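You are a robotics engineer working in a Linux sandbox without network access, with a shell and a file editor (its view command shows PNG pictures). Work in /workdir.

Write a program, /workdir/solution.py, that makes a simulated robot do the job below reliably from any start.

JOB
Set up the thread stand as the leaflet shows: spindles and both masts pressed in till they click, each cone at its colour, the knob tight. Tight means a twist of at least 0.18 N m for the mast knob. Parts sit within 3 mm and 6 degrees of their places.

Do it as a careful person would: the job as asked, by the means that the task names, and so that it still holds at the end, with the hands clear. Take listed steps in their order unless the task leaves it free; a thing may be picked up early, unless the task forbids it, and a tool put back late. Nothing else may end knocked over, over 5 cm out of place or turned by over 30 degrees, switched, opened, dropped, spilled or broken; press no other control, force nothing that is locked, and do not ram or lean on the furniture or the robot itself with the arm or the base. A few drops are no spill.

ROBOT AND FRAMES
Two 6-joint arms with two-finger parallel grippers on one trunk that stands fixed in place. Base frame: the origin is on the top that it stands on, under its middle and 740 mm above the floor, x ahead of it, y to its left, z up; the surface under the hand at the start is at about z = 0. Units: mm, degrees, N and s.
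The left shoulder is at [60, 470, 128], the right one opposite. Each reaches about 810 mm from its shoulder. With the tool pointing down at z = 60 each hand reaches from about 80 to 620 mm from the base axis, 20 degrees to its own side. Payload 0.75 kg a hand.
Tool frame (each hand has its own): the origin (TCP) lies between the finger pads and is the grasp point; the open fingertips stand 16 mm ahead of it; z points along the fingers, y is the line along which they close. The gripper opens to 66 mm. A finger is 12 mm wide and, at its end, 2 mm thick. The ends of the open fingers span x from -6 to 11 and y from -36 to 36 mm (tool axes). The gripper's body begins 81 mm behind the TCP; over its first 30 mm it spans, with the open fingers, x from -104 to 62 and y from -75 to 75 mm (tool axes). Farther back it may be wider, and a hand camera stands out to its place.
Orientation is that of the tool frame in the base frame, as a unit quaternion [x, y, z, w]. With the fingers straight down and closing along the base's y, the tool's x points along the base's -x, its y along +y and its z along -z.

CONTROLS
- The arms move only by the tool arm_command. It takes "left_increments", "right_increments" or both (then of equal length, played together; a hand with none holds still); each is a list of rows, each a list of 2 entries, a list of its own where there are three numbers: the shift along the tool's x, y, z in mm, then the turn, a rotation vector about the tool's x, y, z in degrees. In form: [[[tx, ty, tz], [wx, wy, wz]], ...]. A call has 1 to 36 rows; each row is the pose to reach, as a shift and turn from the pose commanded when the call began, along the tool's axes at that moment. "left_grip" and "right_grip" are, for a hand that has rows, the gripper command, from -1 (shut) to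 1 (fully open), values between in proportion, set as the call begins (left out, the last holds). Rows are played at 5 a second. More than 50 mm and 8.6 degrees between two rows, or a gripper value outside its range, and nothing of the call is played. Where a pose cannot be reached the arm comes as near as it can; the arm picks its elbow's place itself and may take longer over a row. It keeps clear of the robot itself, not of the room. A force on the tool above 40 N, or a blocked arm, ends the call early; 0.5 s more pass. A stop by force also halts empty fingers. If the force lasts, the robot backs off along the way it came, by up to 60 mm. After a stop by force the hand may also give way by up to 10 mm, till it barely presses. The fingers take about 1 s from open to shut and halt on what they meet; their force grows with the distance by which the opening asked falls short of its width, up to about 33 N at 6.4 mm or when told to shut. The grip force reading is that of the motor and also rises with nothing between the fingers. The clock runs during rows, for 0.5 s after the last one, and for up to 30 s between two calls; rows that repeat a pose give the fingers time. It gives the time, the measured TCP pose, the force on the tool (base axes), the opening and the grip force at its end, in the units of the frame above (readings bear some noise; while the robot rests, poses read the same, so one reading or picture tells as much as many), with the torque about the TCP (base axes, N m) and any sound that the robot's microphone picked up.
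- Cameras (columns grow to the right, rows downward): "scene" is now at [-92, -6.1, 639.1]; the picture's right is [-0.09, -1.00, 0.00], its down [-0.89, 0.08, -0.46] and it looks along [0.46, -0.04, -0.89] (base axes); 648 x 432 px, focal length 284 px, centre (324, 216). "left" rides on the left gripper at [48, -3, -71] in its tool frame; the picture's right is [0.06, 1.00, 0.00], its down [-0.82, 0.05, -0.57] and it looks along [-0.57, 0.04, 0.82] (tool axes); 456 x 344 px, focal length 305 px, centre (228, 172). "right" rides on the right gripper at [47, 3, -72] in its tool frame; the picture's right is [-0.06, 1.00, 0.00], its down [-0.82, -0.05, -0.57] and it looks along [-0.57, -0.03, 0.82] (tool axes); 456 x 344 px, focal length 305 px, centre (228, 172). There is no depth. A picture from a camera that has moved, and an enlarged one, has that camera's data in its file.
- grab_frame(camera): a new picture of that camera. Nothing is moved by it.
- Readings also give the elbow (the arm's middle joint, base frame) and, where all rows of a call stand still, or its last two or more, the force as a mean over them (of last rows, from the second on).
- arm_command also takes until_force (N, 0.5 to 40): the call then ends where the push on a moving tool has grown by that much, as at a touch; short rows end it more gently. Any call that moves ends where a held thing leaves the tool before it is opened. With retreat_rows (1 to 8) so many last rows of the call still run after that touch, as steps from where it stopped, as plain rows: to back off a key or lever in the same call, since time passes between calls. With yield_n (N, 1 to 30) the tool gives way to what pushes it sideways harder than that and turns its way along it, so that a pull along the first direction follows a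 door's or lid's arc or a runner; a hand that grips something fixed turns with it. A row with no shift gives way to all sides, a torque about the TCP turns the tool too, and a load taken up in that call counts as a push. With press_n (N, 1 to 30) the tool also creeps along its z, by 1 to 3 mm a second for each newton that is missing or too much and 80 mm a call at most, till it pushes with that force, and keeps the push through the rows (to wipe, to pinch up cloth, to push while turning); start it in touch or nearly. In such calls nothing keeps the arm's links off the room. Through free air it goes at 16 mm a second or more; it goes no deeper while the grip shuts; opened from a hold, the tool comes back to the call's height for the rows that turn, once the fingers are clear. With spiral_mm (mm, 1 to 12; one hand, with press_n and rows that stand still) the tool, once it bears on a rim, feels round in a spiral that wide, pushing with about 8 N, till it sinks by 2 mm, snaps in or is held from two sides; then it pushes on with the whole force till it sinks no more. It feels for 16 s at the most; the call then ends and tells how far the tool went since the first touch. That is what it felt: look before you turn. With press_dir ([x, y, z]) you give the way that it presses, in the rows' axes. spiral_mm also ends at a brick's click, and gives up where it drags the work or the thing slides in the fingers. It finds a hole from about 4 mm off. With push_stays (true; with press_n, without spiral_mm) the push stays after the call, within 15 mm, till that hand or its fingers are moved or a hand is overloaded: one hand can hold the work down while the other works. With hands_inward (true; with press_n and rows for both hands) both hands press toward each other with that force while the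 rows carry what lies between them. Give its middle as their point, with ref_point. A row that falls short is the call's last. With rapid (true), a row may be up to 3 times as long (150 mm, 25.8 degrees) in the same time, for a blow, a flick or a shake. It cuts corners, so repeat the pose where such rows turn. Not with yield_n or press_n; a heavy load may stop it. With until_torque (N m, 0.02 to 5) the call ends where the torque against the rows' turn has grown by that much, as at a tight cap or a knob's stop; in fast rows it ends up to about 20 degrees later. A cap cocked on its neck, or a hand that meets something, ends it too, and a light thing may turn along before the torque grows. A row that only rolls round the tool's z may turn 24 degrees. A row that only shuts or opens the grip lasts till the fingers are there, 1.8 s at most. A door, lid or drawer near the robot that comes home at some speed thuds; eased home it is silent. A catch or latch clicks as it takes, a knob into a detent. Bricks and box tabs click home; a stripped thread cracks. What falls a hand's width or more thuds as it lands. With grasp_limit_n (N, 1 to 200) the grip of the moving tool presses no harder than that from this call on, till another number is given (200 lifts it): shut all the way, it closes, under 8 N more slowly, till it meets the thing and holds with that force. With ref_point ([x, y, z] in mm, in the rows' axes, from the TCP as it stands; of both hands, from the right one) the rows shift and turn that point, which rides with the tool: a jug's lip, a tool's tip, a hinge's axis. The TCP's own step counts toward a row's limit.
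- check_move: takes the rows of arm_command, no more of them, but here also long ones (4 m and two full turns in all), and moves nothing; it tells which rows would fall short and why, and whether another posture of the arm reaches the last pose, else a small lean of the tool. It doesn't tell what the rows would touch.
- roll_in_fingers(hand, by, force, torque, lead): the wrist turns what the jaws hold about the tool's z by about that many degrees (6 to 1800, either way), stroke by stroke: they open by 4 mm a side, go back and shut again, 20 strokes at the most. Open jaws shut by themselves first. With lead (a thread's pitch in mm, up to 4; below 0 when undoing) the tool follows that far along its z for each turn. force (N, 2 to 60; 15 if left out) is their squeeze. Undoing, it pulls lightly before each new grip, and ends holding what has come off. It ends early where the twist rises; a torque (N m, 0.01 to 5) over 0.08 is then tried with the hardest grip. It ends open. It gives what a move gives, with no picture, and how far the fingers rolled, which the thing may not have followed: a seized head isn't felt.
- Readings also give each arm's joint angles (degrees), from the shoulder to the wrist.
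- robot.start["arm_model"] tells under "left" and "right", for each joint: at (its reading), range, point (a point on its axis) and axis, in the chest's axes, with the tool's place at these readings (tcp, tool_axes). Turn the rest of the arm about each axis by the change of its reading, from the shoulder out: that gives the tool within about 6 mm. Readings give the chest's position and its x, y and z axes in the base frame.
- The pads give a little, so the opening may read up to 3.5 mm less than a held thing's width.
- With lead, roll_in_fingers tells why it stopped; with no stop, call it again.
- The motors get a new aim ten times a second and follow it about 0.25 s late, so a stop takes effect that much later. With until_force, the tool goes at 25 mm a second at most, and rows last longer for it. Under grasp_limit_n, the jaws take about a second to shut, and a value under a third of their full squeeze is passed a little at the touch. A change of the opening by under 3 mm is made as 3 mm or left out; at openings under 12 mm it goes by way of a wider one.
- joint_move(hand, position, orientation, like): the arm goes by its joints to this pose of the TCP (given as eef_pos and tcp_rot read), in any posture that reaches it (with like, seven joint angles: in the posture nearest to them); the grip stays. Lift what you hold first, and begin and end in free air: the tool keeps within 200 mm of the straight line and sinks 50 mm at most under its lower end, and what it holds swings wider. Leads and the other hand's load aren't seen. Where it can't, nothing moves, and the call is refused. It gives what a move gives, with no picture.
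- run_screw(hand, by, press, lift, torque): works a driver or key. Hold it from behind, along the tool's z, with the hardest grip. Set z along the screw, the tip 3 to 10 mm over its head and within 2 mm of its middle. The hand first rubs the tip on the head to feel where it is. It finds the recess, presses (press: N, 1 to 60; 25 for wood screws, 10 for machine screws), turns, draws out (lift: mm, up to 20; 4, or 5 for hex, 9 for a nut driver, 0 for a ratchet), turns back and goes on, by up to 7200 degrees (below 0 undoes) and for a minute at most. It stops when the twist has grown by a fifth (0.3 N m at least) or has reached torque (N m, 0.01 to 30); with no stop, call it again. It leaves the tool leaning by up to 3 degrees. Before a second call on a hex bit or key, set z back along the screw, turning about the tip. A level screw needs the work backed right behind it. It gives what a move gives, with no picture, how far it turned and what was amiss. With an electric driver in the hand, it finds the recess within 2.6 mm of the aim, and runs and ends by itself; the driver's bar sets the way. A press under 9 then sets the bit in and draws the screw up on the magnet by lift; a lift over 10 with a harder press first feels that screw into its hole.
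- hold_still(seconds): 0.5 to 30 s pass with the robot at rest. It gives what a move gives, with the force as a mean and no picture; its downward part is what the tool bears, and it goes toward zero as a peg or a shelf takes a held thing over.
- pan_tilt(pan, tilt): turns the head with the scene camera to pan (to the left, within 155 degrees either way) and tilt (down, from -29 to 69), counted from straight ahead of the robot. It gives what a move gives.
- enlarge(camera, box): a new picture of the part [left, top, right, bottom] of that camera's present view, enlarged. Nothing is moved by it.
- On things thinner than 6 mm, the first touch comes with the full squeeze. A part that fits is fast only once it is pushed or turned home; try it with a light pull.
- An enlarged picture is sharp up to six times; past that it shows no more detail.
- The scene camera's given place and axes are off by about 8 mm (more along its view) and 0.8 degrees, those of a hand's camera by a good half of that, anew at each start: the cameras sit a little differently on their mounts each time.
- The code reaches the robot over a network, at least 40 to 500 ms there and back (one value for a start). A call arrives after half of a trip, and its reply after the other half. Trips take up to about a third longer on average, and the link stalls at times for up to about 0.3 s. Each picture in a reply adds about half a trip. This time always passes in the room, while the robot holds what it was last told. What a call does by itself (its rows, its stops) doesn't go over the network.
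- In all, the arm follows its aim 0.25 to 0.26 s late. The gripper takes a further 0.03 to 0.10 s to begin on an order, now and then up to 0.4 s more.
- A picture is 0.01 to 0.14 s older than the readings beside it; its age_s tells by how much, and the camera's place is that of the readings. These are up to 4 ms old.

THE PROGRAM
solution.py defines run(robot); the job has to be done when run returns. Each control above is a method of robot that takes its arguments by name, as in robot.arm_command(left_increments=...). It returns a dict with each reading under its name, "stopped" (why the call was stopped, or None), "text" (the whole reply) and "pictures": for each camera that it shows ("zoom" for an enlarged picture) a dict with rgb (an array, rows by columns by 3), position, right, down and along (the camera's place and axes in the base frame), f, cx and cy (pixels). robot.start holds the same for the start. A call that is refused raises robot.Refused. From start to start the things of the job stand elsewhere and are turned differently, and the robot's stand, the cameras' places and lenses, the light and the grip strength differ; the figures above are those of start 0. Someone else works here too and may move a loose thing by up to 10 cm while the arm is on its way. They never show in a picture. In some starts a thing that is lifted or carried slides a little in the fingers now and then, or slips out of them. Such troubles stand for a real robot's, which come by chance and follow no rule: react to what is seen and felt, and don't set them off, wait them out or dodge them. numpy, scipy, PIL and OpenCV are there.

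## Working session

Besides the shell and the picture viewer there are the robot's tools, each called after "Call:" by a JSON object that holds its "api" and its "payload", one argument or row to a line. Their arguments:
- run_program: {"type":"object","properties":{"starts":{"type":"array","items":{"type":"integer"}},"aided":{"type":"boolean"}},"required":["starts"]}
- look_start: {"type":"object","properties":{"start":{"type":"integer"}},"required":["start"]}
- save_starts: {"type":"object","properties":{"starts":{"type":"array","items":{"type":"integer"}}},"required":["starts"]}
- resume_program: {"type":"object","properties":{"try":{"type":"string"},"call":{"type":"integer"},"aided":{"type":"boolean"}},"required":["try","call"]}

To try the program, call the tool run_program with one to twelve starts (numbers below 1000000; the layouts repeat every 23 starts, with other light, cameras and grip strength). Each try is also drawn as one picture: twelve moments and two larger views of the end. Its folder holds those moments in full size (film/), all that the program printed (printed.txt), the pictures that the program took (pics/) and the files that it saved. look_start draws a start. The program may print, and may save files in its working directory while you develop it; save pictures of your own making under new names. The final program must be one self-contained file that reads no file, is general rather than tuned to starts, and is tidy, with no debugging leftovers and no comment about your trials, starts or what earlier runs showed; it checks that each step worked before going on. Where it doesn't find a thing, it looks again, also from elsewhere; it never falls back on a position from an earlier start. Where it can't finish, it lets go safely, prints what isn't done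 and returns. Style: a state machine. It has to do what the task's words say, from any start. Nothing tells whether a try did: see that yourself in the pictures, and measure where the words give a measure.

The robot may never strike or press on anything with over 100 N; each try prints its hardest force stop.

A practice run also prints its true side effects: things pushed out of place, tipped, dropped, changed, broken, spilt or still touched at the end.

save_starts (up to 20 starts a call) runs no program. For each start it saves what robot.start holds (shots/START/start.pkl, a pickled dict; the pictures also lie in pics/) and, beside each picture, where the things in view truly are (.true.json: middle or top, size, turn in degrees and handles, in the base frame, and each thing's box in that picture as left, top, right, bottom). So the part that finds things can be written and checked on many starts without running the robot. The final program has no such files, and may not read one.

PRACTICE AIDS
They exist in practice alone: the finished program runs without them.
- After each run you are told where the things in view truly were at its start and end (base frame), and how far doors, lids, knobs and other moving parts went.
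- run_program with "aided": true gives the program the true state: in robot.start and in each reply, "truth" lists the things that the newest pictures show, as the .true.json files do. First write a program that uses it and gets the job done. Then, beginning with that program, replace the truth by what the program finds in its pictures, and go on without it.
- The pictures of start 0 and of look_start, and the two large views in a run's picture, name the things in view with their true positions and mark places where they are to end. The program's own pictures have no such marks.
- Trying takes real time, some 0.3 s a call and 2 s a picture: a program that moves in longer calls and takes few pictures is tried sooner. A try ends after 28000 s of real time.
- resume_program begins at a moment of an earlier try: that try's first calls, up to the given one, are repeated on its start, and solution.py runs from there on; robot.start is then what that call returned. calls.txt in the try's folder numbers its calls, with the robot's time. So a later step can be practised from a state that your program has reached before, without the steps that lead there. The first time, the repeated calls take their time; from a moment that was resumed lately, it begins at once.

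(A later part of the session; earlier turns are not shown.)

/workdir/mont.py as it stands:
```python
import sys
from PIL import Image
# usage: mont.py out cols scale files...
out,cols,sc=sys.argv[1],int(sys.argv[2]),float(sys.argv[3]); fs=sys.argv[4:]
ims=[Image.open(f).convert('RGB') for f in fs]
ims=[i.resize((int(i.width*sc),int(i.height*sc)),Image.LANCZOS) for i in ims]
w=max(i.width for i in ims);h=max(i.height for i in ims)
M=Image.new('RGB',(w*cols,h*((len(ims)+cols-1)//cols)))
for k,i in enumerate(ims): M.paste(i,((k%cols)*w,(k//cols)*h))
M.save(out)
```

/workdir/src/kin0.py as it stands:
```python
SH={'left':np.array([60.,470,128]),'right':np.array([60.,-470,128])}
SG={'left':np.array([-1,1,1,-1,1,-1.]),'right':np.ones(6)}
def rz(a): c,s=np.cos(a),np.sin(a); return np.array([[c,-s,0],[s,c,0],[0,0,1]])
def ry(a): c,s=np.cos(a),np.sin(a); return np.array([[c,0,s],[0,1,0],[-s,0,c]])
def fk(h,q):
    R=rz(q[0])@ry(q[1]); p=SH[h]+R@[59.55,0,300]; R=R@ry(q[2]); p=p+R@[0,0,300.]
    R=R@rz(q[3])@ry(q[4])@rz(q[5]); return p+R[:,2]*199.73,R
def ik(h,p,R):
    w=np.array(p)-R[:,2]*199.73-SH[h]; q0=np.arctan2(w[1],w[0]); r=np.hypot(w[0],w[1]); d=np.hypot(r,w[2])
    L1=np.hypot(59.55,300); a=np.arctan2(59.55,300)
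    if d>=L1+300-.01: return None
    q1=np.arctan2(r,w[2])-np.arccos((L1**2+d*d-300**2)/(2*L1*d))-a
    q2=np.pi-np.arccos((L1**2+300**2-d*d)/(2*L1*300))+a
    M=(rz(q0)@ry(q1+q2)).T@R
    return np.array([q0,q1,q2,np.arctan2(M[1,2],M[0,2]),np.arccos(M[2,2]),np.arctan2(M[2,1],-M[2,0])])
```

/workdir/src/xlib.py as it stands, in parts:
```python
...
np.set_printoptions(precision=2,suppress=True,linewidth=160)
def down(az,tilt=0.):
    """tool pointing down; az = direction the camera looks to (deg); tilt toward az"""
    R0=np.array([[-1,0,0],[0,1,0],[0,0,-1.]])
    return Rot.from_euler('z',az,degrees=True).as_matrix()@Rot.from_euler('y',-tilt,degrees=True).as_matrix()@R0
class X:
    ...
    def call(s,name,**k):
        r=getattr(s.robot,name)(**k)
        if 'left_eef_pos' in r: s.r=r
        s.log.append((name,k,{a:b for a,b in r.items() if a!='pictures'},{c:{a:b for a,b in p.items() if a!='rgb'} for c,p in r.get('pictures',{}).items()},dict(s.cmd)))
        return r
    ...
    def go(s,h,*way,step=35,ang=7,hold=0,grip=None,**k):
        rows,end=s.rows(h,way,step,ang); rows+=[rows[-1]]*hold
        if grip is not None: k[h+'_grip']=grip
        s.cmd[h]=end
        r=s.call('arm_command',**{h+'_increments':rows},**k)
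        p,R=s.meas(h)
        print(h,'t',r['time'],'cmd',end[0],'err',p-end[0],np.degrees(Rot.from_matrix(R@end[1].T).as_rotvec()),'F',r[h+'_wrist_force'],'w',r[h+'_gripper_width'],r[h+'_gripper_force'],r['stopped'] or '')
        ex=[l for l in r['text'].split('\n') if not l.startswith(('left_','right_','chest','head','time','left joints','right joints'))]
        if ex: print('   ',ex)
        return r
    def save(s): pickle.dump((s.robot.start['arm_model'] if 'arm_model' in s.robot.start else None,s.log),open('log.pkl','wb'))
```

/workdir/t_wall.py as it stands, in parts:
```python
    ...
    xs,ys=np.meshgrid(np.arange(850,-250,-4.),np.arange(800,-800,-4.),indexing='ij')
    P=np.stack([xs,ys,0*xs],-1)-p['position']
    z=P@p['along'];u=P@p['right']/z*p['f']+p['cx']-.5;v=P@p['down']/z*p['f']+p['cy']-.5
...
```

Call:
{"api": "run_program", "payload": {
  "starts": [0,23,12,3],
  "aided": true
}}

```text
start 0: the program ran to its end; ended at 132 s after 89 calls; force stops 0; side effects: none; picture: runs/006_start0/film.png
truly, at the start (base frame, mm): thread stand base middle [294.0, -5.0, 20.0], turned -90.0 degrees; cone holder middle [444.0, -402.0, 16.0], turned 111.0 degrees; overlock cone middle [271.0, 283.0, 48.0], turned -175.0 degrees; cone holder middle [156.0, -182.0, 16.0], turned -148.0 degrees; overlock cone middle [40.0, 164.0, 48.0], turned -158.0 degrees; cone holder middle [509.0, -138.0, 16.0], turned 128.0 degrees; overlock cone middle [347.0, 401.0, 48.0], turned -19.0 degrees; cone holder middle [261.0, -520.0, 16.0], turned 113.0 degrees; overlock cone middle [163.0, 339.0, 48.0], turned -9.0 degrees; thread guide bar middle [175.0, 41.0, 7.0], turned 85.0 degrees; spindle middle [370.0, -265.0, 59.0], turned -100.0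 degrees; spindle middle [363.0, -302.0, 59.0], turned -100.0 degrees; spindle middle [356.0, -340.0, 59.0], turned -100.0 degrees; spindle middle [349.0, -377.0, 59.0], turned -100.0 degrees; lower mast middle [342.0, -416.0, 83.0], turned -100.0 degrees; mast extension middle [240.0, -306.0, 58.0], turned -77.0 degrees
truly, at the end (base frame, mm): thread stand base middle [294.0, -5.0, 20.0], turned -90.0 degrees; cone holder middle [444.0, -402.0, 16.0], turned 111.0 degrees; overlock cone middle [271.0, 283.0, 48.0], turned -175.0 degrees; cone holder middle [156.0, -182.0, 16.0], turned -148.0 degrees; overlock cone middle [40.0, 164.0, 48.0], turned -158.0 degrees; cone holder middle [509.0, -138.0, 16.0], turned 128.0 degrees; overlock cone middle [347.0, 401.0, 48.0], turned -19.0 degrees; cone holder middle [261.0, -520.0, 16.0], turned 113.0 degrees; overlock cone middle [163.0, 339.0, 48.0], turned -9.0 degrees; thread guide bar middle [175.0, 41.0, 7.0], turned 85.0 degrees; spindle middle [370.0, -265.0, 59.0], turned -100.0 degrees; spindle middle [363.0, -302.0, 59.0], turned -100.0 degrees; spindle middle [356.0, -340.0, 59.0], turned -100.0 degrees; spindle middle [349.0, -377.0, 59.0], turned -100.0 degrees; lower mast middle [342.0, -416.0, 83.0], turned -100.0 degrees; mast extension middle [240.0, -306.0, 58.0], turned -77.0 degrees
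w 66.0 0.1 
left t 70.1 cmd [347.8  106.08 237.99] err [-1.5   1.02  4.81] [-0.25 -0.26  0.07] F [-3.3, 5.4, -2.1] w 66.0 0.0 
left t 74.2 cmd [251.84  13.48 146.87] err [0.16 2.82 6.33] [-0.17 -0.2   0.23] F [-1.1, 3.2, 0.0] w 66.0 0.1 
left t 76.6 cmd [284.63 113.99 160.01] err [ 0.87 -2.59 -9.51] [ 0.74  0.62 -0.01] F [3.5, -4.3, -0.1] w 66.0 0.0 
left t 78.7 cmd [245.35  37.3  183.59] err [-0.25  2.4   3.91] [-0.15 -0.07 -0.24] F [-1.2, 4.8, -1.2] w 66.0 0.0 
left t 80.8 cmd [278.93 170.35 176.09] err [ 0.97 -1.35 -4.49] [0.6  0.4  0.16] F [2.5, -3.7, 1.6] w 66.0 0.1 
left t 83.8 cmd [338.22  19.79 186.36] err [0.98 1.81 4.04] [-0.46 -0.14  0.56] F [-2.8, 6.0, -2.8] w 66.0 0.0 
left t 88.3 cmd [281.36 114.12 192.49] err [ 1.64 -1.92 -8.99] [ 1.09  0.83 -0.32] F [3.6, -4.3, 1.7] w 66.0 0.3 
left t 91.2 cmd [260.01  -8.69 212.  ] err [0.19 2.99 4.8 ] [-0.16 -0.17  0.35] F [-2.9, 5.4, -2.4] w 66.0 0.1 
left t 93.0 cmd [296.28 -26.95 144.42] err [-0.38 -0.75  3.98] [-0.09 -0.24 -0.1 ] F [-1.7, 2.9, -0.9] w 66.0 0.1 
left t 96.8 cmd [206.29 -13.4  230.6 ] err [  1.41  -1.7  -18.8 ] [2.08 0.26 0.03] F [0.6, 0.9, -1.8] w 66.0 0.0 
left t 98.8 cmd [242.56  16.2  166.35] err [ -0.86  -2.6  -11.65] [ 1.56  0.35 -0.2 ] F [2.3, -6.0, 1.2] w 66.0 0.1 
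left t 103.5 cmd [295.64  56.59 134.54] err [-0.94 -1.29  4.36] [-0.45 -0.23  0.05] F [0.7, -1.8, 2.0] w 66.0 0.0 
left t 105.8 cmd [281.43 -17.95 111.96] err [1.37 2.15 4.64] [-0.03 -0.25  0.25] F [-2.4, 4.5, -0.4] w 66.0 0.0 
left t 108.1 cmd [306.5   97.04 178.6 ] err [  0.6   -4.44 -10.6 ] [0.88 0.63 0.1 ] F [2.3, -4.4, -0.6] w 66.0 0.1 
left t 109.9 cmd [296.4  159.49 264.34] err [ 1.2  -0.59 -6.24] [ 0.93  0.39 -0.11] F [2.6, -2.8, 1.7] w 66.0 0.0 
left t 114.4 cmd [236.39   3.15 180.7 ] err [0.71 2.15 5.1 ] [-0.37 -0.44 -0.14] F [-1.1, 6.0, -2.1] w 66.0 0.1 
left t 119.1 cmd [301.06 197.81 220.57] err [ 1.04 -2.61 -3.87] [0.26 0.39 0.08] F [1.8, -3.7, 0.6] w 66.0 0.1 
left t 123.6 cmd [196.56   9.9  263.85] err [0.24 0.5  3.45] [-0.18 -0.27  0.03] F [0.1, 1.6, 0.5] w 66.0 0.1 
left t 125.3 cmd [229.9   36.69 183.25] err [ 0.9  -2.69 -9.95] [1.35 0.35 0.01] F [2.0, -6.1, 0.9] w 66.0 0.1 
left t 128.2 cmd [272.36 128.94 117.5 ] err [-0.56 -1.44 -7.4 ] [0.9  0.59 0.22] F [1.3, -2.9, 0.3] w 66.0 0.1 
left t 129.8 cmd [280. 150. 260.] err [ -1.1  -3.6 -13.1] [ 1.18  0.75 -0.28] F [-0.6, -0.2, -3.2] w 66.0 0.0 
left t 132.2 cmd [330. 440. 300.] err [ 2.7  0.1 -8. ] [-0.92  1.35 -0.33] F [0.3, -0.5, -1.7] w 66.0 0.1

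start 23: the program ran to its end; ended at 158 s after 89 calls; force stops 0; side effects: none; picture: runs/006_start23/film.png
truly, at the start (base frame, mm): thread stand base middle [294.0, -5.0, 20.0], turned -90.0 degrees; cone holder middle [444.0, -402.0, 16.0], turned 111.0 degrees; overlock cone middle [271.0, 283.0, 48.0], turned -175.0 degrees; cone holder middle [156.0, -182.0, 16.0], turned -148.0 degrees; overlock cone middle [40.0, 164.0, 48.0], turned -158.0 degrees; cone holder middle [509.0, -138.0, 16.0], turned 128.0 degrees; overlock cone middle [347.0, 401.0, 48.0], turned -19.0 degrees; cone holder middle [261.0, -520.0, 16.0], turned 113.0 degrees; overlock cone middle [163.0, 339.0, 48.0], turned -9.0 degrees; thread guide bar middle [175.0, 41.0, 7.0], turned 85.0 degrees; spindle middle [370.0, -265.0, 59.0], turned -100.0 degrees; spindle middle [363.0, -302.0, 59.0], turned -100.0 degrees; spindle middle [356.0, -340.0, 59.0], turned -100.0 degrees; spindle middle [349.0, -377.0, 59.0], turned -100.0 degrees; lower mast middle [342.0, -416.0, 83.0], turned -100.0 degrees; mast extension middle [240.0, -306.0, 58.0], turned -77.0 degrees
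truly, at the end (base frame, mm): thread stand base middle [294.0, -5.0, 20.0], turned -90.0 degrees; cone holder middle [444.0, -402.0, 16.0], turned 111.0 degrees; overlock cone middle [271.0, 283.0, 48.0], turned -175.0 degrees; cone holder middle [156.0, -182.0, 16.0], turned -148.0 degrees; overlock cone middle [40.0, 164.0, 48.0], turned -158.0 degrees; cone holder middle [509.0, -138.0, 16.0], turned 128.0 degrees; overlock cone middle [347.0, 401.0, 48.0], turned -19.0 degrees; cone holder middle [261.0, -520.0, 16.0], turned 113.0 degrees; overlock cone middle [163.0, 339.0, 48.0], turned -9.0 degrees; thread guide bar middle [175.0, 41.0, 7.0], turned 85.0 degrees; spindle middle [370.0, -265.0, 59.0], turned -100.0 degrees; spindle middle [363.0, -302.0, 59.0], turned -100.0 degrees; spindle middle [356.0, -340.0, 59.0], turned -100.0 degrees; spindle middle [349.0, -377.0, 59.0], turned -100.0 degrees; lower mast middle [342.0, -416.0, 83.0], turned -100.0 degrees; mast extension middle [240.0, -306.0, 58.0], turned -77.0 degrees
t t 85.1 cmd [332.04  61.03 207.05] err [-0.44  2.47  4.55] [-0.1  -0.06  0.32] F [-2.4, 4.8, -2.6] w 65.9 0.0 
left t 88.8 cmd [265.41 102.76 178.85] err [ 1.69 -1.16 -7.85] [ 1.03  0.58 -0.06] F [2.8, -4.4, 0.6] w 65.9 0.2 
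left t 92.8 cmd [339.07 109.41 182.27] err [-1.57  1.79  4.33] [-0.27 -0.24  0.22] F [-3.3, 4.3, -1.2] w 65.9 0.0 
left t 97.1 cmd [243.14 191.64 231.81] err [ 1.96 -2.64 -3.61] [0.42 0.3  0.05] F [2.2, -3.5, 1.7] w 65.9 0.1 
left t 99.9 cmd [291.29  80.21 195.89] err [0.01 1.39 3.21] [-0.44 -0.37  0.41] F [-2.7, 5.3, -2.2] w 65.9 0.0 
left t 102.6 cmd [256.34 126.93 219.93] err [ 0.76 -2.53 -6.73] [ 0.91  0.38 -0.47] F [1.4, -4.1, 0.9] w 65.9 0.0 
left t 105.7 cmd [315.42 222.47 260.82] err [ 0.98 -0.27 -7.12] [0.67 0.99 0.03] F [-1.2, -0.2, -1.4] w 65.9 0.1 
left t 108.3 cmd [278.85 206.63 238.47] err [ 2.05 -1.03 -3.47] [ 0.37  0.44 -0.17] F [2.8, -2.7, 1.4] w 65.9 0.0 
left t 112.4 cmd [260.28 -53.39 118.75] err [1.52 2.09 3.45] [ 0.1  -0.24  0.14] F [-1.9, 5.8, -1.7] w 65.9 0.0 
left t 115.7 cmd [172.79  69.47 270.95] err [ 1.11 -4.97 -7.65] [ 0.84  0.18 -0.16] F [1.5, -5.1, 1.7] w 65.9 0.0 
left t 118.5 cmd [243.1   13.56 154.07] err [-1.5   2.74  4.23] [ 0.24 -0.22 -0.06] F [-2.4, 4.5, -1.1] w 65.9 0.0 
left t 122.0 cmd [266.07 122.53 132.63] err [ 0.13 -1.73 -6.63] [0.95 0.46 0.01] F [2.6, -2.9, -0.5] w 65.9 0.0 
left t 125.6 cmd [281.26  53.16 168.14] err [-0.86  1.44  3.76] [-0.15 -0.64 -0.3 ] F [-3.0, 4.4, -1.9] w 65.9 0.0 
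left t 131.5 cmd [343.21 186.27 215.72] err [ 1.59 -2.07 -6.72] [0.82 0.92 0.32] F [2.7, -3.8, 2.0] w 65.9 0.1 
left t 137.0 cmd [235.88  54.58 168.88] err [-0.68  3.42  3.72] [ 0.11 -0.23  0.09] F [-1.3, 3.5, -0.5] w 65.9 0.0 
left t 139.8 cmd [208.61  -3.88 247.69] err [-0.51  2.08  3.71] [-0.34 -0.55 -0.23] F [-2.3, 6.6, -3.3] w 65.9 0.0 
left t 143.1 cmd [256.63 -32.43 137.26] err [-1.53  1.63  3.64] [ 0.43 -0.19  0.1 ] F [-3.5, 6.6, -1.0] w 65.9 0.1 
left t 147.1 cmd [289.62  73.17 172.61] err [-0.32 -1.77 -9.71] [ 1.36  0.62 -0.05] F [2.8, -5.0, 1.4] w 65.9 0.0 
left t 149.5 cmd [280.59   6.21 138.59] err [0.11 1.89 3.91] [-0.11 -0.35 -0.11] F [-2.3, 5.3, -1.0] w 65.9 0.0 
left t 153.0 cmd [203.28  67.59 139.62] err [ 0.22 -0.59 -7.42] [ 1.27  0.22 -0.03] F [1.3, -4.4, -0.1] w 65.9 0.1 
left t 155.4 cmd [280. 150. 260.] err [-2.7  3.1  1.8] [-0.47 -0.55  0.33] F [-2.6, 3.5, -2.8] w 65.9 0.0 
left t 158.2 cmd [330. 440. 300.] err [-0.6  0.5 -6.2] [-0.81  1.22 -0.21] F [-1.2, -0.6, -2.5] w 65.9 0.1

start 12: the program ran to its end; ended at 142 s after 89 calls; force stops 0; side effects: none; picture: runs/006_start12/film.png
truly, at the start (base frame, mm): thread stand base middle [323.0, -30.0, 20.0], turned -85.0 degrees; cone holder middle [51.0, -118.0, 16.0], turned 96.0 degrees; overlock cone middle [339.0, 237.0, 48.0], turned -58.0 degrees; cone holder middle [549.0, -245.0, 16.0], turned 82.0 degrees; overlock cone middle [141.0, 203.0, 48.0], turned -110.0 degrees; cone holder middle [129.0, -298.0, 16.0], turned -129.0 degrees; overlock cone middle [237.0, 293.0, 48.0], turned 43.0 degrees; cone holder middle [215.0, -332.0, 16.0], turned -87.0 degrees; overlock cone middle [134.0, 305.0, 48.0], turned 160.0 degrees; thread guide bar middle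 [161.0, -36.0, 7.0], turned 79.0 degrees; spindle middle [336.0, -276.0, 59.0], turned -83.0 degrees; spindle middle [341.0, -313.0, 59.0], turned -83.0 degrees; spindle middle [345.0, -351.0, 59.0], turned -83.0 degrees; spindle middle [350.0, -389.0, 59.0], turned -83.0 degrees; lower mast middle [354.0, -429.0, 83.0], turned -83.0 degrees; mast extension middle [272.0, -312.0, 58.0], turned -94.0 degrees
truly, at the end (base frame, mm): thread stand base middle [323.0, -30.0, 20.0], turned -85.0 degrees; cone holder middle [51.0, -118.0, 16.0], turned 96.0 degrees; overlock cone middle [339.0, 237.0, 48.0], turned -58.0 degrees; cone holder middle [549.0, -245.0, 16.0], turned 82.0 degrees; overlock cone middle [141.0, 203.0, 48.0], turned -110.0 degrees; cone holder middle [129.0, -298.0, 16.0], turned -129.0 degrees; overlock cone middle [237.0, 293.0, 48.0], turned 43.0 degrees; cone holder middle [215.0, -332.0, 16.0], turned -87.0 degrees; overlock cone middle [134.0, 305.0, 48.0], turned 160.0 degrees; thread guide bar middle [161.0, -36.0, 7.0], turned 79.0 degrees; spindle middle [336.0, -276.0, 59.0], turned -83.0 degrees; spindle middle [341.0, -313.0, 59.0], turned -83.0 degrees; spindle middle [345.0, -351.0, 59.0], turned -83.0 degrees; spindle middle [350.0, -389.0, 59.0], turned -83.0 degrees; lower mast middle [354.0, -429.0, 83.0], turned -83.0 degrees; mast extension middle [272.0, -312.0, 58.0], turned -94.0 degrees
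t t 80.7 cmd [264.19   3.67 187.87] err [-0.79  3.83  2.13] [-0.09 -0.01 -0.04] F [-1.6, 5.2, -1.5] w 66.0 0.0 
left t 82.8 cmd [279.96   4.55 140.73] err [-2.16  2.35  4.17] [-0.09 -0.45 -0.46] F [-2.1, 6.2, -2.3] w 66.0 0.0 
left t 87.3 cmd [320.8  107.81 177.74] err [-1.2  -2.61 -7.24] [0.91 0.64 0.22] F [3.3, -5.6, 0.8] w 66.0 0.0 
left t 92.1 cmd [256.77  25.31 182.42] err [1.43 0.79 0.68] [ 0.2  -0.26  0.05] F [2.9, -3.0, 1.8] w 66.0 0.0 
left t 96.8 cmd [359.03 114.21 186.35] err [-0.63 -0.11 -7.65] [ 0.5   0.85 -0.04] F [0.6, 0.3, -1.6] w 66.0 0.0 
left t 98.7 cmd [354.64  43.79 163.55] err [0.46 3.51 3.85] [-0.41 -0.2   0.21] F [-3.5, 4.3, -2.9] w 66.0 0.1 
left t 102.3 cmd [286.16  32.87 187.78] err [ 0.94 -1.47 -9.48] [ 0.99  0.37 -0.1 ] F [2.1, -2.2, -0.2] w 66.0 0.0 
left t 104.3 cmd [272.39  60.79 175.38] err [ 0.11 -2.09 -7.68] [ 1.03  0.47 -0.18] F [2.0, -5.1, 1.8] w 66.0 0.1 
left t 106.6 cmd [247.16  98.58 185.69] err [ 0.64 -0.18 -5.29] [0.83 0.28 0.13] F [2.0, -3.2, 1.8] w 66.0 0.0 
left t 111.4 cmd [352.63 126.65 216.75] err [-2.93  1.35  3.15] [-0.71  0.11  0.23] F [-2.8, 3.1, -2.0] w 66.0 0.0 
left t 114.9 cmd [248.02 149.15 257.65] err [ 2.08 -2.35 -4.35] [ 0.46  0.17 -0.05] F [1.2, -2.0, 1.2] w 66.0 0.1 
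left t 117.2 cmd [288.06  16.86 171.17] err [-1.86  1.14  4.83] [-0.41 -0.31  0.42] F [-1.9, 5.3, -2.1] w 66.0 0.0 
left t 119.6 cmd [313.23 105.3  123.15] err [ 0.97 -0.9  -6.85] [0.8  0.66 0.05] F [2.9, -3.4, -0.1] w 66.0 0.1 
left t 121.7 cmd [318.99  86.78 242.99] err [-0.59  4.02  3.71] [-0.4  -0.25  0.07] F [-3.2, 4.0, -2.5] w 66.0 0.0 
left t 123.8 cmd [325.39  16.56 134.44] err [-1.89  4.84  4.76] [-0.16  0.01  0.18] F [-3.1, 5.0, -1.4] w 66.0 0.1 
left t 125.8 cmd [337.29 100.69 165.65] err [-0.69  0.51 -6.65] [0.66 0.45 0.29] F [2.0, -3.9, 0.8] w 66.0 0.1 
left t 127.9 cmd [366.59  67.66 188.71] err [-2.59  1.44  5.39] [-0.41  0.08  0.03] F [-4.7, 5.7, -2.0] w 66.0 0.1 
left t 132.2 cmd [258.06  30.74 207.69] err [  1.64  -1.64 -10.19] [ 0.9   0.2  -0.18] F [1.3, -4.3, 0.2] w 66.0 0.2 
left t 135.4 cmd [316.9   88.35 114.39] err [-0.5  -0.85 -5.09] [ 0.58  0.39 -0.11] F [2.9, -3.8, 0.2] w 66.0 0.1 
left t 137.3 cmd [323.24  -0.57 139.33] err [-0.34  2.17  3.27] [-0.31 -0.24 -0.03] F [-3.3, 5.8, -1.7] w 66.0 0.1 
left t 139.6 cmd [280. 150. 260.] err [ 0.  -4.2 -4.9] [-0.17  0.19 -0.39] F [2.9, -4.2, 2.4] w 66.0 0.1 
left t 142.1 cmd [330. 440. 300.] err [-1.6 -0.5 -5.9] [-0.84  0.88 -0.21] F [-1.0, 0.9, -2.1] w 66.0 0.0

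start 3: the program ran to its end; ended at 139 s after 89 calls; force stops 0; side effects: none; picture: runs/006_start3/film.png
truly, at the start (base frame, mm): thread stand base middle [294.0, -5.0, 20.0], turned -90.0 degrees; cone holder middle [502.0, -167.0, 16.0], turned -117.0 degrees; overlock cone middle [341.0, 274.0, 48.0], turned -106.0 degrees; cone holder middle [11.0, -195.0, 16.0], turned 80.0 degrees; overlock cone middle [98.0, 224.0, 48.0], turned 128.0 degrees; cone holder middle [262.0, -267.0, 16.0], turned 111.0 degrees; overlock cone middle [302.0, 418.0, 48.0], turned -13.0 degrees; cone holder middle [274.0, -519.0, 16.0], turned -41.0 degrees; overlock cone middle [65.0, 329.0, 48.0], turned -64.0 degrees; thread guide bar middle [107.0, 0.0, 7.0], turned 97.0 degrees; spindle middle [361.0, -294.0, 59.0], turned -70.0 degrees; spindle middle [374.0, -329.0, 59.0], turned -70.0 degrees; spindle middle [387.0, -365.0, 59.0], turned -70.0 degrees; spindle middle [400.0, -401.0, 59.0], turned -70.0 degrees; lower mast middle [414.0, -438.0, 83.0], turned -70.0 degrees; mast extension middle [303.0, -424.0, 58.0], turned -121.0 degrees
truly, at the end (base frame, mm): thread stand base middle [294.0, -5.0, 20.0], turned -90.0 degrees; cone holder middle [502.0, -167.0, 16.0], turned -117.0 degrees; overlock cone middle [341.0, 274.0, 48.0], turned -106.0 degrees; cone holder middle [11.0, -195.0, 16.0], turned 80.0 degrees; overlock cone middle [98.0, 224.0, 48.0], turned 128.0 degrees; cone holder middle [262.0, -267.0, 16.0], turned 111.0 degrees; overlock cone middle [302.0, 418.0, 48.0], turned -13.0 degrees; cone holder middle [274.0, -519.0, 16.0], turned -41.0 degrees; overlock cone middle [65.0, 329.0, 48.0], turned -64.0 degrees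; thread guide bar middle [107.0, 0.0, 7.0], turned 97.0 degrees; spindle middle [361.0, -294.0, 59.0], turned -70.0 degrees; spindle middle [374.0, -329.0, 59.0], turned -70.0 degrees; spindle middle [387.0, -365.0, 59.0], turned -70.0 degrees; spindle middle [400.0, -401.0, 59.0], turned -70.0 degrees; lower mast middle [414.0, -438.0, 83.0], turned -70.0 degrees; mast extension middle [303.0, -424.0, 58.0], turned -121.0 degrees
.0 0.0 
left t 77.6 cmd [248.77  84.48 169.19] err [-0.27  2.92  9.21] [-1.09 -0.34 -0.21] F [0.2, -0.2, 1.7] w 66.0 0.1 
left t 79.7 cmd [245.06 -40.9  160.08] err [0.44 0.7  7.02] [-0.5  -0.12 -0.03] F [-1.8, 6.1, -2.0] w 66.0 0.1 
left t 82.2 cmd [252.47  48.08 137.86] err [ -0.87  -0.78 -10.36] [ 1.07  0.61 -0.14] F [1.7, -3.7, 0.9] w 66.0 0.2 
left t 86.4 cmd [244.01  54.45 174.93] err [-0.61 -0.45 -6.03] [ 0.9  0.5 -0. ] F [1.5, -2.7, 0.5] w 66.0 0.1 
left t 88.5 cmd [260.   100.27 225.92] err [-2.2   2.83  5.58] [-0.95 -0.2  -0.1 ] F [-1.7, 4.4, -2.3] w 66.0 0.1 
left t 91.4 cmd [348.97 132.38 176.66] err [-2.07  2.42  7.04] [-0.65 -0.28 -0.19] F [-0.9, 0.0, 0.1] w 66.0 0.1 
left t 96.1 cmd [191.16  62.45 261.27] err [0.04 3.95 3.73] [-0.57 -0.35 -0.03] F [-1.4, 4.8, -2.6] w 66.0 0.1 
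left t 99.0 cmd [265.03 105.44 152.35] err [ 0.17 -0.04 -1.15] [0.36 0.2  0.11] F [1.3, -2.8, 0.3] w 66.0 0.0 
left t 101.1 cmd [291.18  62.31 121.41] err [-0.08  1.79  4.59] [-0.78 -0.27  0.36] F [-1.6, 3.2, -1.9] w 66.0 0.3 
left t 104.0 cmd [319.41  47.35 133.72] err [ -1.11  -0.05 -10.52] [0.93 0.71 0.35] F [2.0, -3.5, 0.4] w 66.0 0.1 
left t 106.7 cmd [284.17 185.27 247.55] err [ 2.43 -3.07 -2.25] [-0.02  0.32 -0.27] F [2.3, -3.2, 1.2] w 66.0 0.1 
left t 108.8 cmd [253.37 191.56 214.13] err [ 1.83  1.34 -3.13] [0.04 0.77 0.02] F [2.2, -2.7, 1.8] w 66.0 0.1 
left t 111.9 cmd [317.33 168.67 151.91] err [-3.53  2.53  4.39] [-0.43  0.27  0.06] F [-2.4, 1.8, -0.7] w 66.0 0.0 
left t 114.4 cmd [285.43  52.29 171.7 ] err [0.07 2.41 4.2 ] [-0.63 -0.21 -0.09] F [-1.4, 3.9, -0.9] w 66.0 0.1 
left t 118.9 cmd [265.88  21.82 111.93] err [0.62 0.98 8.27] [-0.67 -0.14 -0.14] F [-0.8, 0.2, 0.6] w 66.0 0.0 
left t 124.8 cmd [347.84 105.13 210.16] err [  0.06  -0.33 -12.36] [0.83 0.98 0.21] F [0.7, -0.4, -0.1] w 66.0 0.0 
left t 126.5 cmd [332.96 157.47 176.11] err [ 0.54 -1.37 -7.41] [ 0.41  0.84 -0.44] F [2.7, -4.4, 0.9] w 66.0 0.0 
left t 129.4 cmd [276.73  62.3  202.07] err [-0.33  3.    4.13] [-0.97 -0.11 -0.22] F [-1.9, 3.8, -1.8] w 66.0 0.0 
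left t 132.1 cmd [284.85 101.31 167.44] err [ 0.75 -1.21  6.56] [-1.12 -0.69 -0.47] F [-0.2, -0.3, 0.7] w 66.0 0.0 
left t 134.2 cmd [233.07  -0.24 233.31] err [0.33 2.64 6.09] [-0.51 -0.03  0.23] F [-0.8, 6.5, -3.8] w 66.0 0.0 
left t 136.1 cmd [280. 150. 260.] err [ 0.  -1.8 -2.5] [0.52 0.65 0.23] F [2.7, -3.1, 1.3] w 66.0 0.0 
left t 138.6 cmd [330. 440. 300.] err [ 0.7  2.2 -7.4] [-1.16  1.25 -0.1 ] F [-0.6, -0.4, -1.5] w 66.0 0.1
```

```bash
cd /workdir
python3 - <<'E'
s=open('/workdir/src/xlib.py').read()
s=s.replace("def down(","LOG=open('log.txt','w')\ndef log(*a): print(*a,file=LOG,flush=True)\ndef down(").replace("        print(h,","        log(h,").replace("if ex: print(","if ex: log(")
open('/workdir/src/xlib.py','w').write(s)
E
cat src/xlib.py src/kin0.py - > solution.py <<'E'
def run(robot):
    x=X(robot); h='right'
    x.go('left',([330,440,300],down(-10)))
    x.go(h,([300,-150,260],down(45)))
    x.go(h,([285,-30,90],down(20)),hold=2)
    x.call('enlarge',camera=h,box=[76,20,380,249])
    x.call('enlarge',camera=h,box=[152,0,304,115])
    x.go(h,([285,-30,90],down(20)),hold=6,grip=-1)
    x.call('grab_frame',camera=h)
    x.call('enlarge',camera=h,box=[171,80,285,166])
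    x.go(h,([285,-30,220],down(20)),hold=6,grip=1)
    def look(t,az,z,box=[152,40,304,155]):
        R=down(az); l=R@[-np.sin(.4),0,np.cos(.4)]
        p=np.array(t,float)-l*(z+71-t[2])/-l[2]-R@[48,0,-71]
        p0=x.cmd[h][0]
        x.go(h,([p0[0],p0[1],220],x.cmd[h][1]),([p[0],p[1],220],R))
        x.go(h,(p,R),hold=2)
        x.call('grab_frame',camera=h)
        x.call('enlarge',camera=h,box=box)
    look([370,-265,102],80,135)
    look([342,-416,155],0,195)
    look([240,-306,105],0,150)
    look([156,-182,20],70,70,[114,0,342,172])
    look([168,-374,10],0,70)
    look([175,41,14],60,70)
    x.go(h,([175,20,200],down(60)),([330,-400,300],down(10)))
    h='left'
    look([271,283,80],-50,140,[114,0,342,172])
    x.save()
E
```

```text
(no output)
```

Call:
{"api": "run_program", "payload": {
  "starts": [0]
}}

```text
start 0: the program ran to its end; ended at 51 s after 38 calls; force stops 0; side effects: none; picture: runs/007_start0/film.png
truly, at the start (base frame, mm): thread stand base middle [294.0, -5.0, 20.0], turned -90.0 degrees; cone holder middle [444.0, -402.0, 16.0], turned 111.0 degrees; overlock cone middle [271.0, 283.0, 48.0], turned -175.0 degrees; cone holder middle [156.0, -182.0, 16.0], turned -148.0 degrees; overlock cone middle [40.0, 164.0, 48.0], turned -158.0 degrees; cone holder middle [509.0, -138.0, 16.0], turned 128.0 degrees; overlock cone middle [347.0, 401.0, 48.0], turned -19.0 degrees; cone holder middle [261.0, -520.0, 16.0], turned 113.0 degrees; overlock cone middle [163.0, 339.0, 48.0], turned -9.0 degrees; thread guide bar middle [175.0, 41.0, 7.0], turned 85.0 degrees; spindle middle [370.0, -265.0, 59.0], turned -100.0 degrees; spindle middle [363.0, -302.0, 59.0], turned -100.0 degrees; spindle middle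 [356.0, -340.0, 59.0], turned -100.0 degrees; spindle middle [349.0, -377.0, 59.0], turned -100.0 degrees; lower mast middle [342.0, -416.0, 83.0], turned -100.0 degrees; mast extension middle [240.0, -306.0, 58.0], turned -77.0 degrees
truly, at the end (base frame, mm): thread stand base middle [294.0, -5.0, 20.0], turned -90.0 degrees; cone holder middle [444.0, -402.0, 16.0], turned 111.0 degrees; overlock cone middle [271.0, 283.0, 48.0], turned -175.0 degrees; cone holder middle [156.0, -182.0, 16.0], turned -148.0 degrees; overlock cone middle [40.0, 164.0, 48.0], turned -158.0 degrees; cone holder middle [509.0, -138.0, 16.0], turned 128.0 degrees; overlock cone middle [347.0, 401.0, 48.0], turned -19.0 degrees; cone holder middle [261.0, -520.0, 16.0], turned 113.0 degrees; overlock cone middle [163.0, 339.0, 48.0], turned -9.0 degrees; thread guide bar middle [175.0, 41.0, 7.0], turned 85.0 degrees; spindle middle [370.0, -265.0, 59.0], turned -100.0 degrees; spindle middle [363.0, -302.0, 59.0], turned -100.0 degrees; spindle middle [356.0, -340.0, 59.0], turned -100.0 degrees; spindle middle [349.0, -377.0, 59.0], turned -100.0 degrees; lower mast middle [342.0, -416.0, 83.0], turned -100.0 degrees; mast extension middle [240.0, -306.0, 58.0], turned -77.0 degrees
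```

```bash
cd /workdir; P=runs/007_start0/pics; ls $P | grep png | tr '\n' ' '; python3 mont.py view/a.png 3 1 $(ls $P/*zoom.png) $P/00[7-9]_right.png; grep -c stopped runs/007_start0/log.txt
```

```text
000_left.png 000_right.png 000_scene.png 005_zoom.png 006_zoom.png 008_right.png 009_zoom.png 014_right.png 015_zoom.png 019_right.png 020_zoom.png 023_right.png 024_zoom.png 028_right.png 029_zoom.png 033_right.png 034_zoom.png 038_right.png 039_zoom.png 044_left.png 045_zoom.png 0
```

View /workdir/view/a.png

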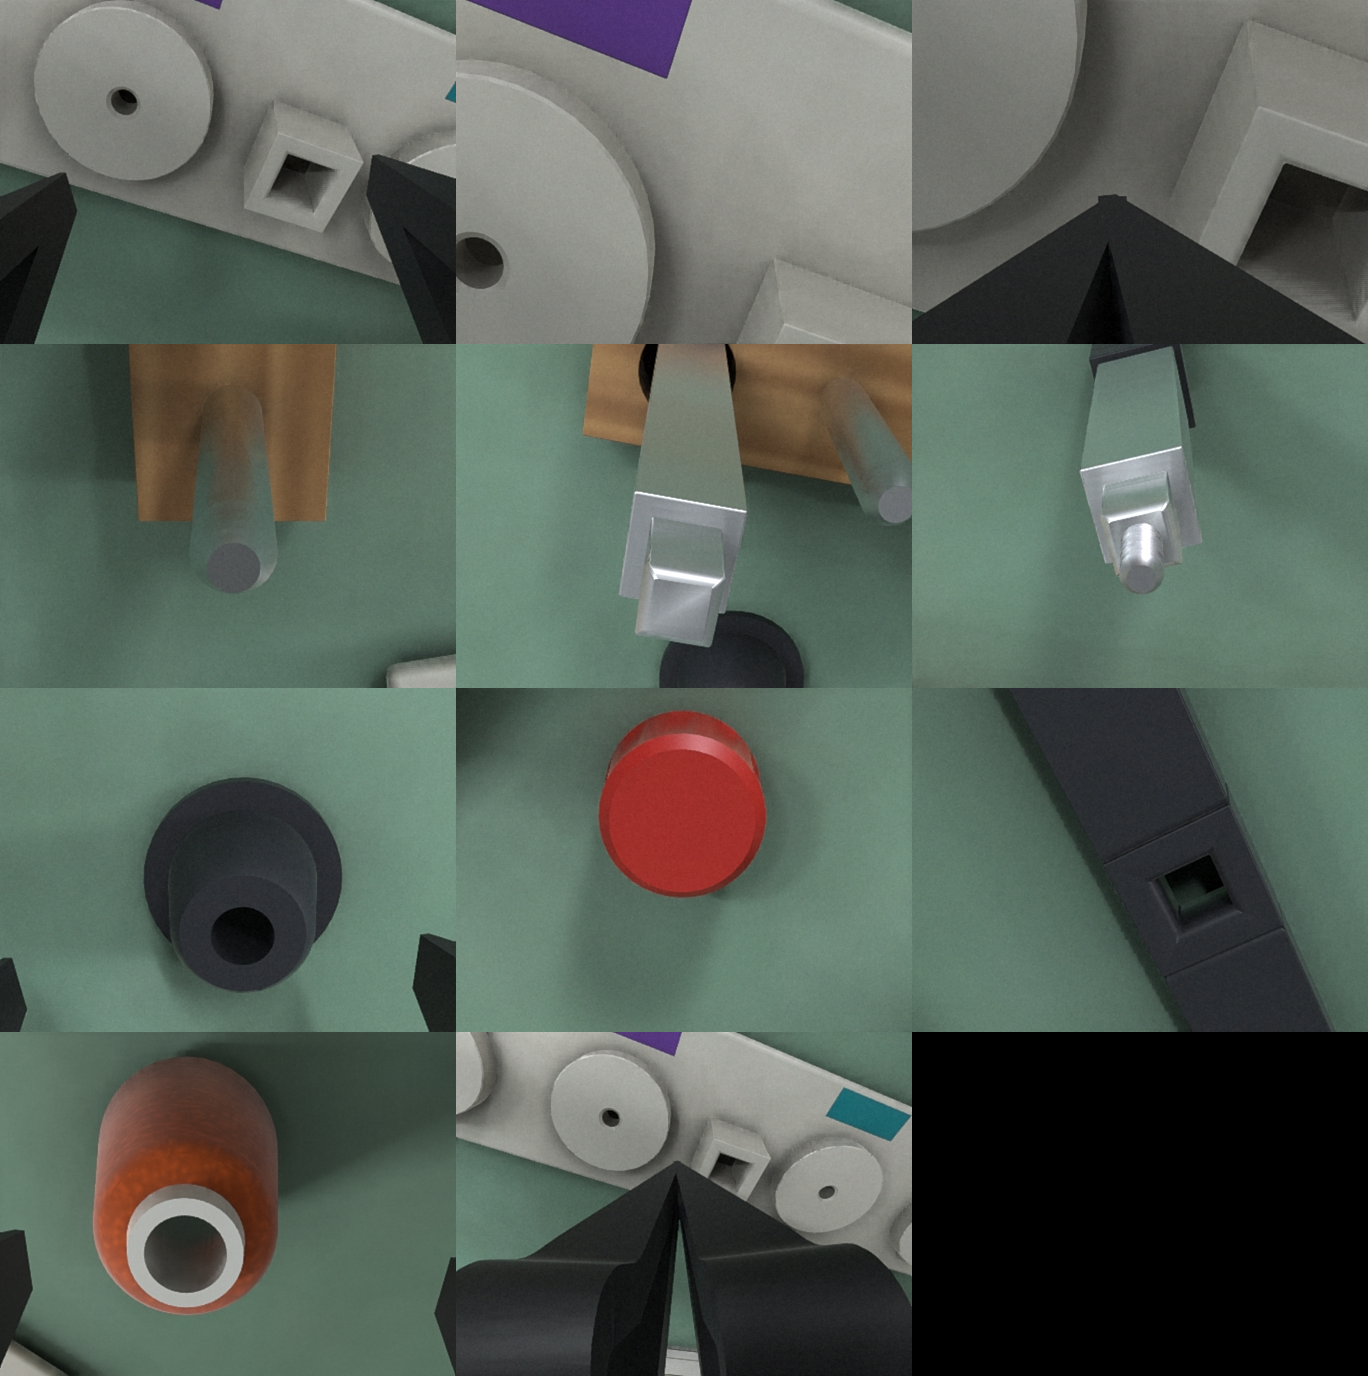

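```bash
cd /workdir; cat > tl.py <<'E'
"""offline helpers"""
import json,pickle,glob,os,numpy as np,cv2
from scipy.spatial.transform import Rotation as Rot
np.set_printoptions(precision=2,suppress=True,linewidth=170)
def loadpic(f):
    d=json.load(open(f.replace('.png','.json')))
    for k in('position','right','down','along'): d[k]=np.array(d[k])
    d['rgb']=cv2.imread(f)[...,::-1].copy(); return d
def back(p,u,v,z):
    d=p['along']+p['right']*(u-p['cx'])/p['f']+p['down']*(v-p['cy'])/p['f']
    return p['position']+d*(z-p['position'][2])/d[2]
def save(name,tiles,cols):
    h=max(t.shape[0] for t in tiles);w=max(t.shape[1] for t in tiles)
    M=np.zeros((h*((len(tiles)+cols-1)//cols),w*cols,3),'u1')
    for k,t in enumerate(tiles): M[k//cols*h:k//cols*h+t.shape[0],k%cols*w:k%cols*w+t.shape[1]]=t
    cv2.imwrite(name,M[...,::-1])
E
python3 - <<'E'
from tl import *
p=loadpic('runs/004_start0/pics/004_zoom.png')
for n,u,v,z in [('h',99,150,24),('h',227,143,24),('h',406,132,24),('h',532,125,24),('disc l',56,152,24),('disc r',143,150,24),('tag',69,205,12),('tag',131,202,12),('tag',131,221,12),('tag2',199,197,12),('tag4',569,176,12),('pl',47,108,12),('pl',577,79,12),('pl',39,231,12),('pl',599,198,12),('plb',41,235,0),('s',295,107,39),('s',337,105,39),('s',297,143,39),('s',339,141,39),('sb',299,165,12)]:
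    print(n,back(p,u,v,z))
E
```

```text
h [305.55 131.75  24.  ]
h [303.42  46.57  24.  ]
h [301.39 -73.67  24.  ]
h [ 299.35 -159.     24.  ]
disc l [306.53 160.25  24.  ]
disc r [302.92 102.53  24.  ]
tag [272.08 153.37  12.  ]
tag [270.7  112.53  12.  ]
tag [256.35 112.44  12.  ]
tag2 [270.48  67.56  12.  ]
tag4 [ 264.49 -180.1    12.  ]
pl [350.97 171.07  12.  ]
pl [ 342.29 -199.83   12.  ]
pl [254.28 172.27  12.  ]
pl [ 245.98 -196.92   12.  ]
plb [257.76 174.22   0.  ]
s [317.97  -0.7   39.  ]
s [317.07 -28.63  39.  ]
s [289.7   -0.23  39.  ]
s [288.78 -27.66  39.  ]
sb [289.28  -0.19  12.  ]
```

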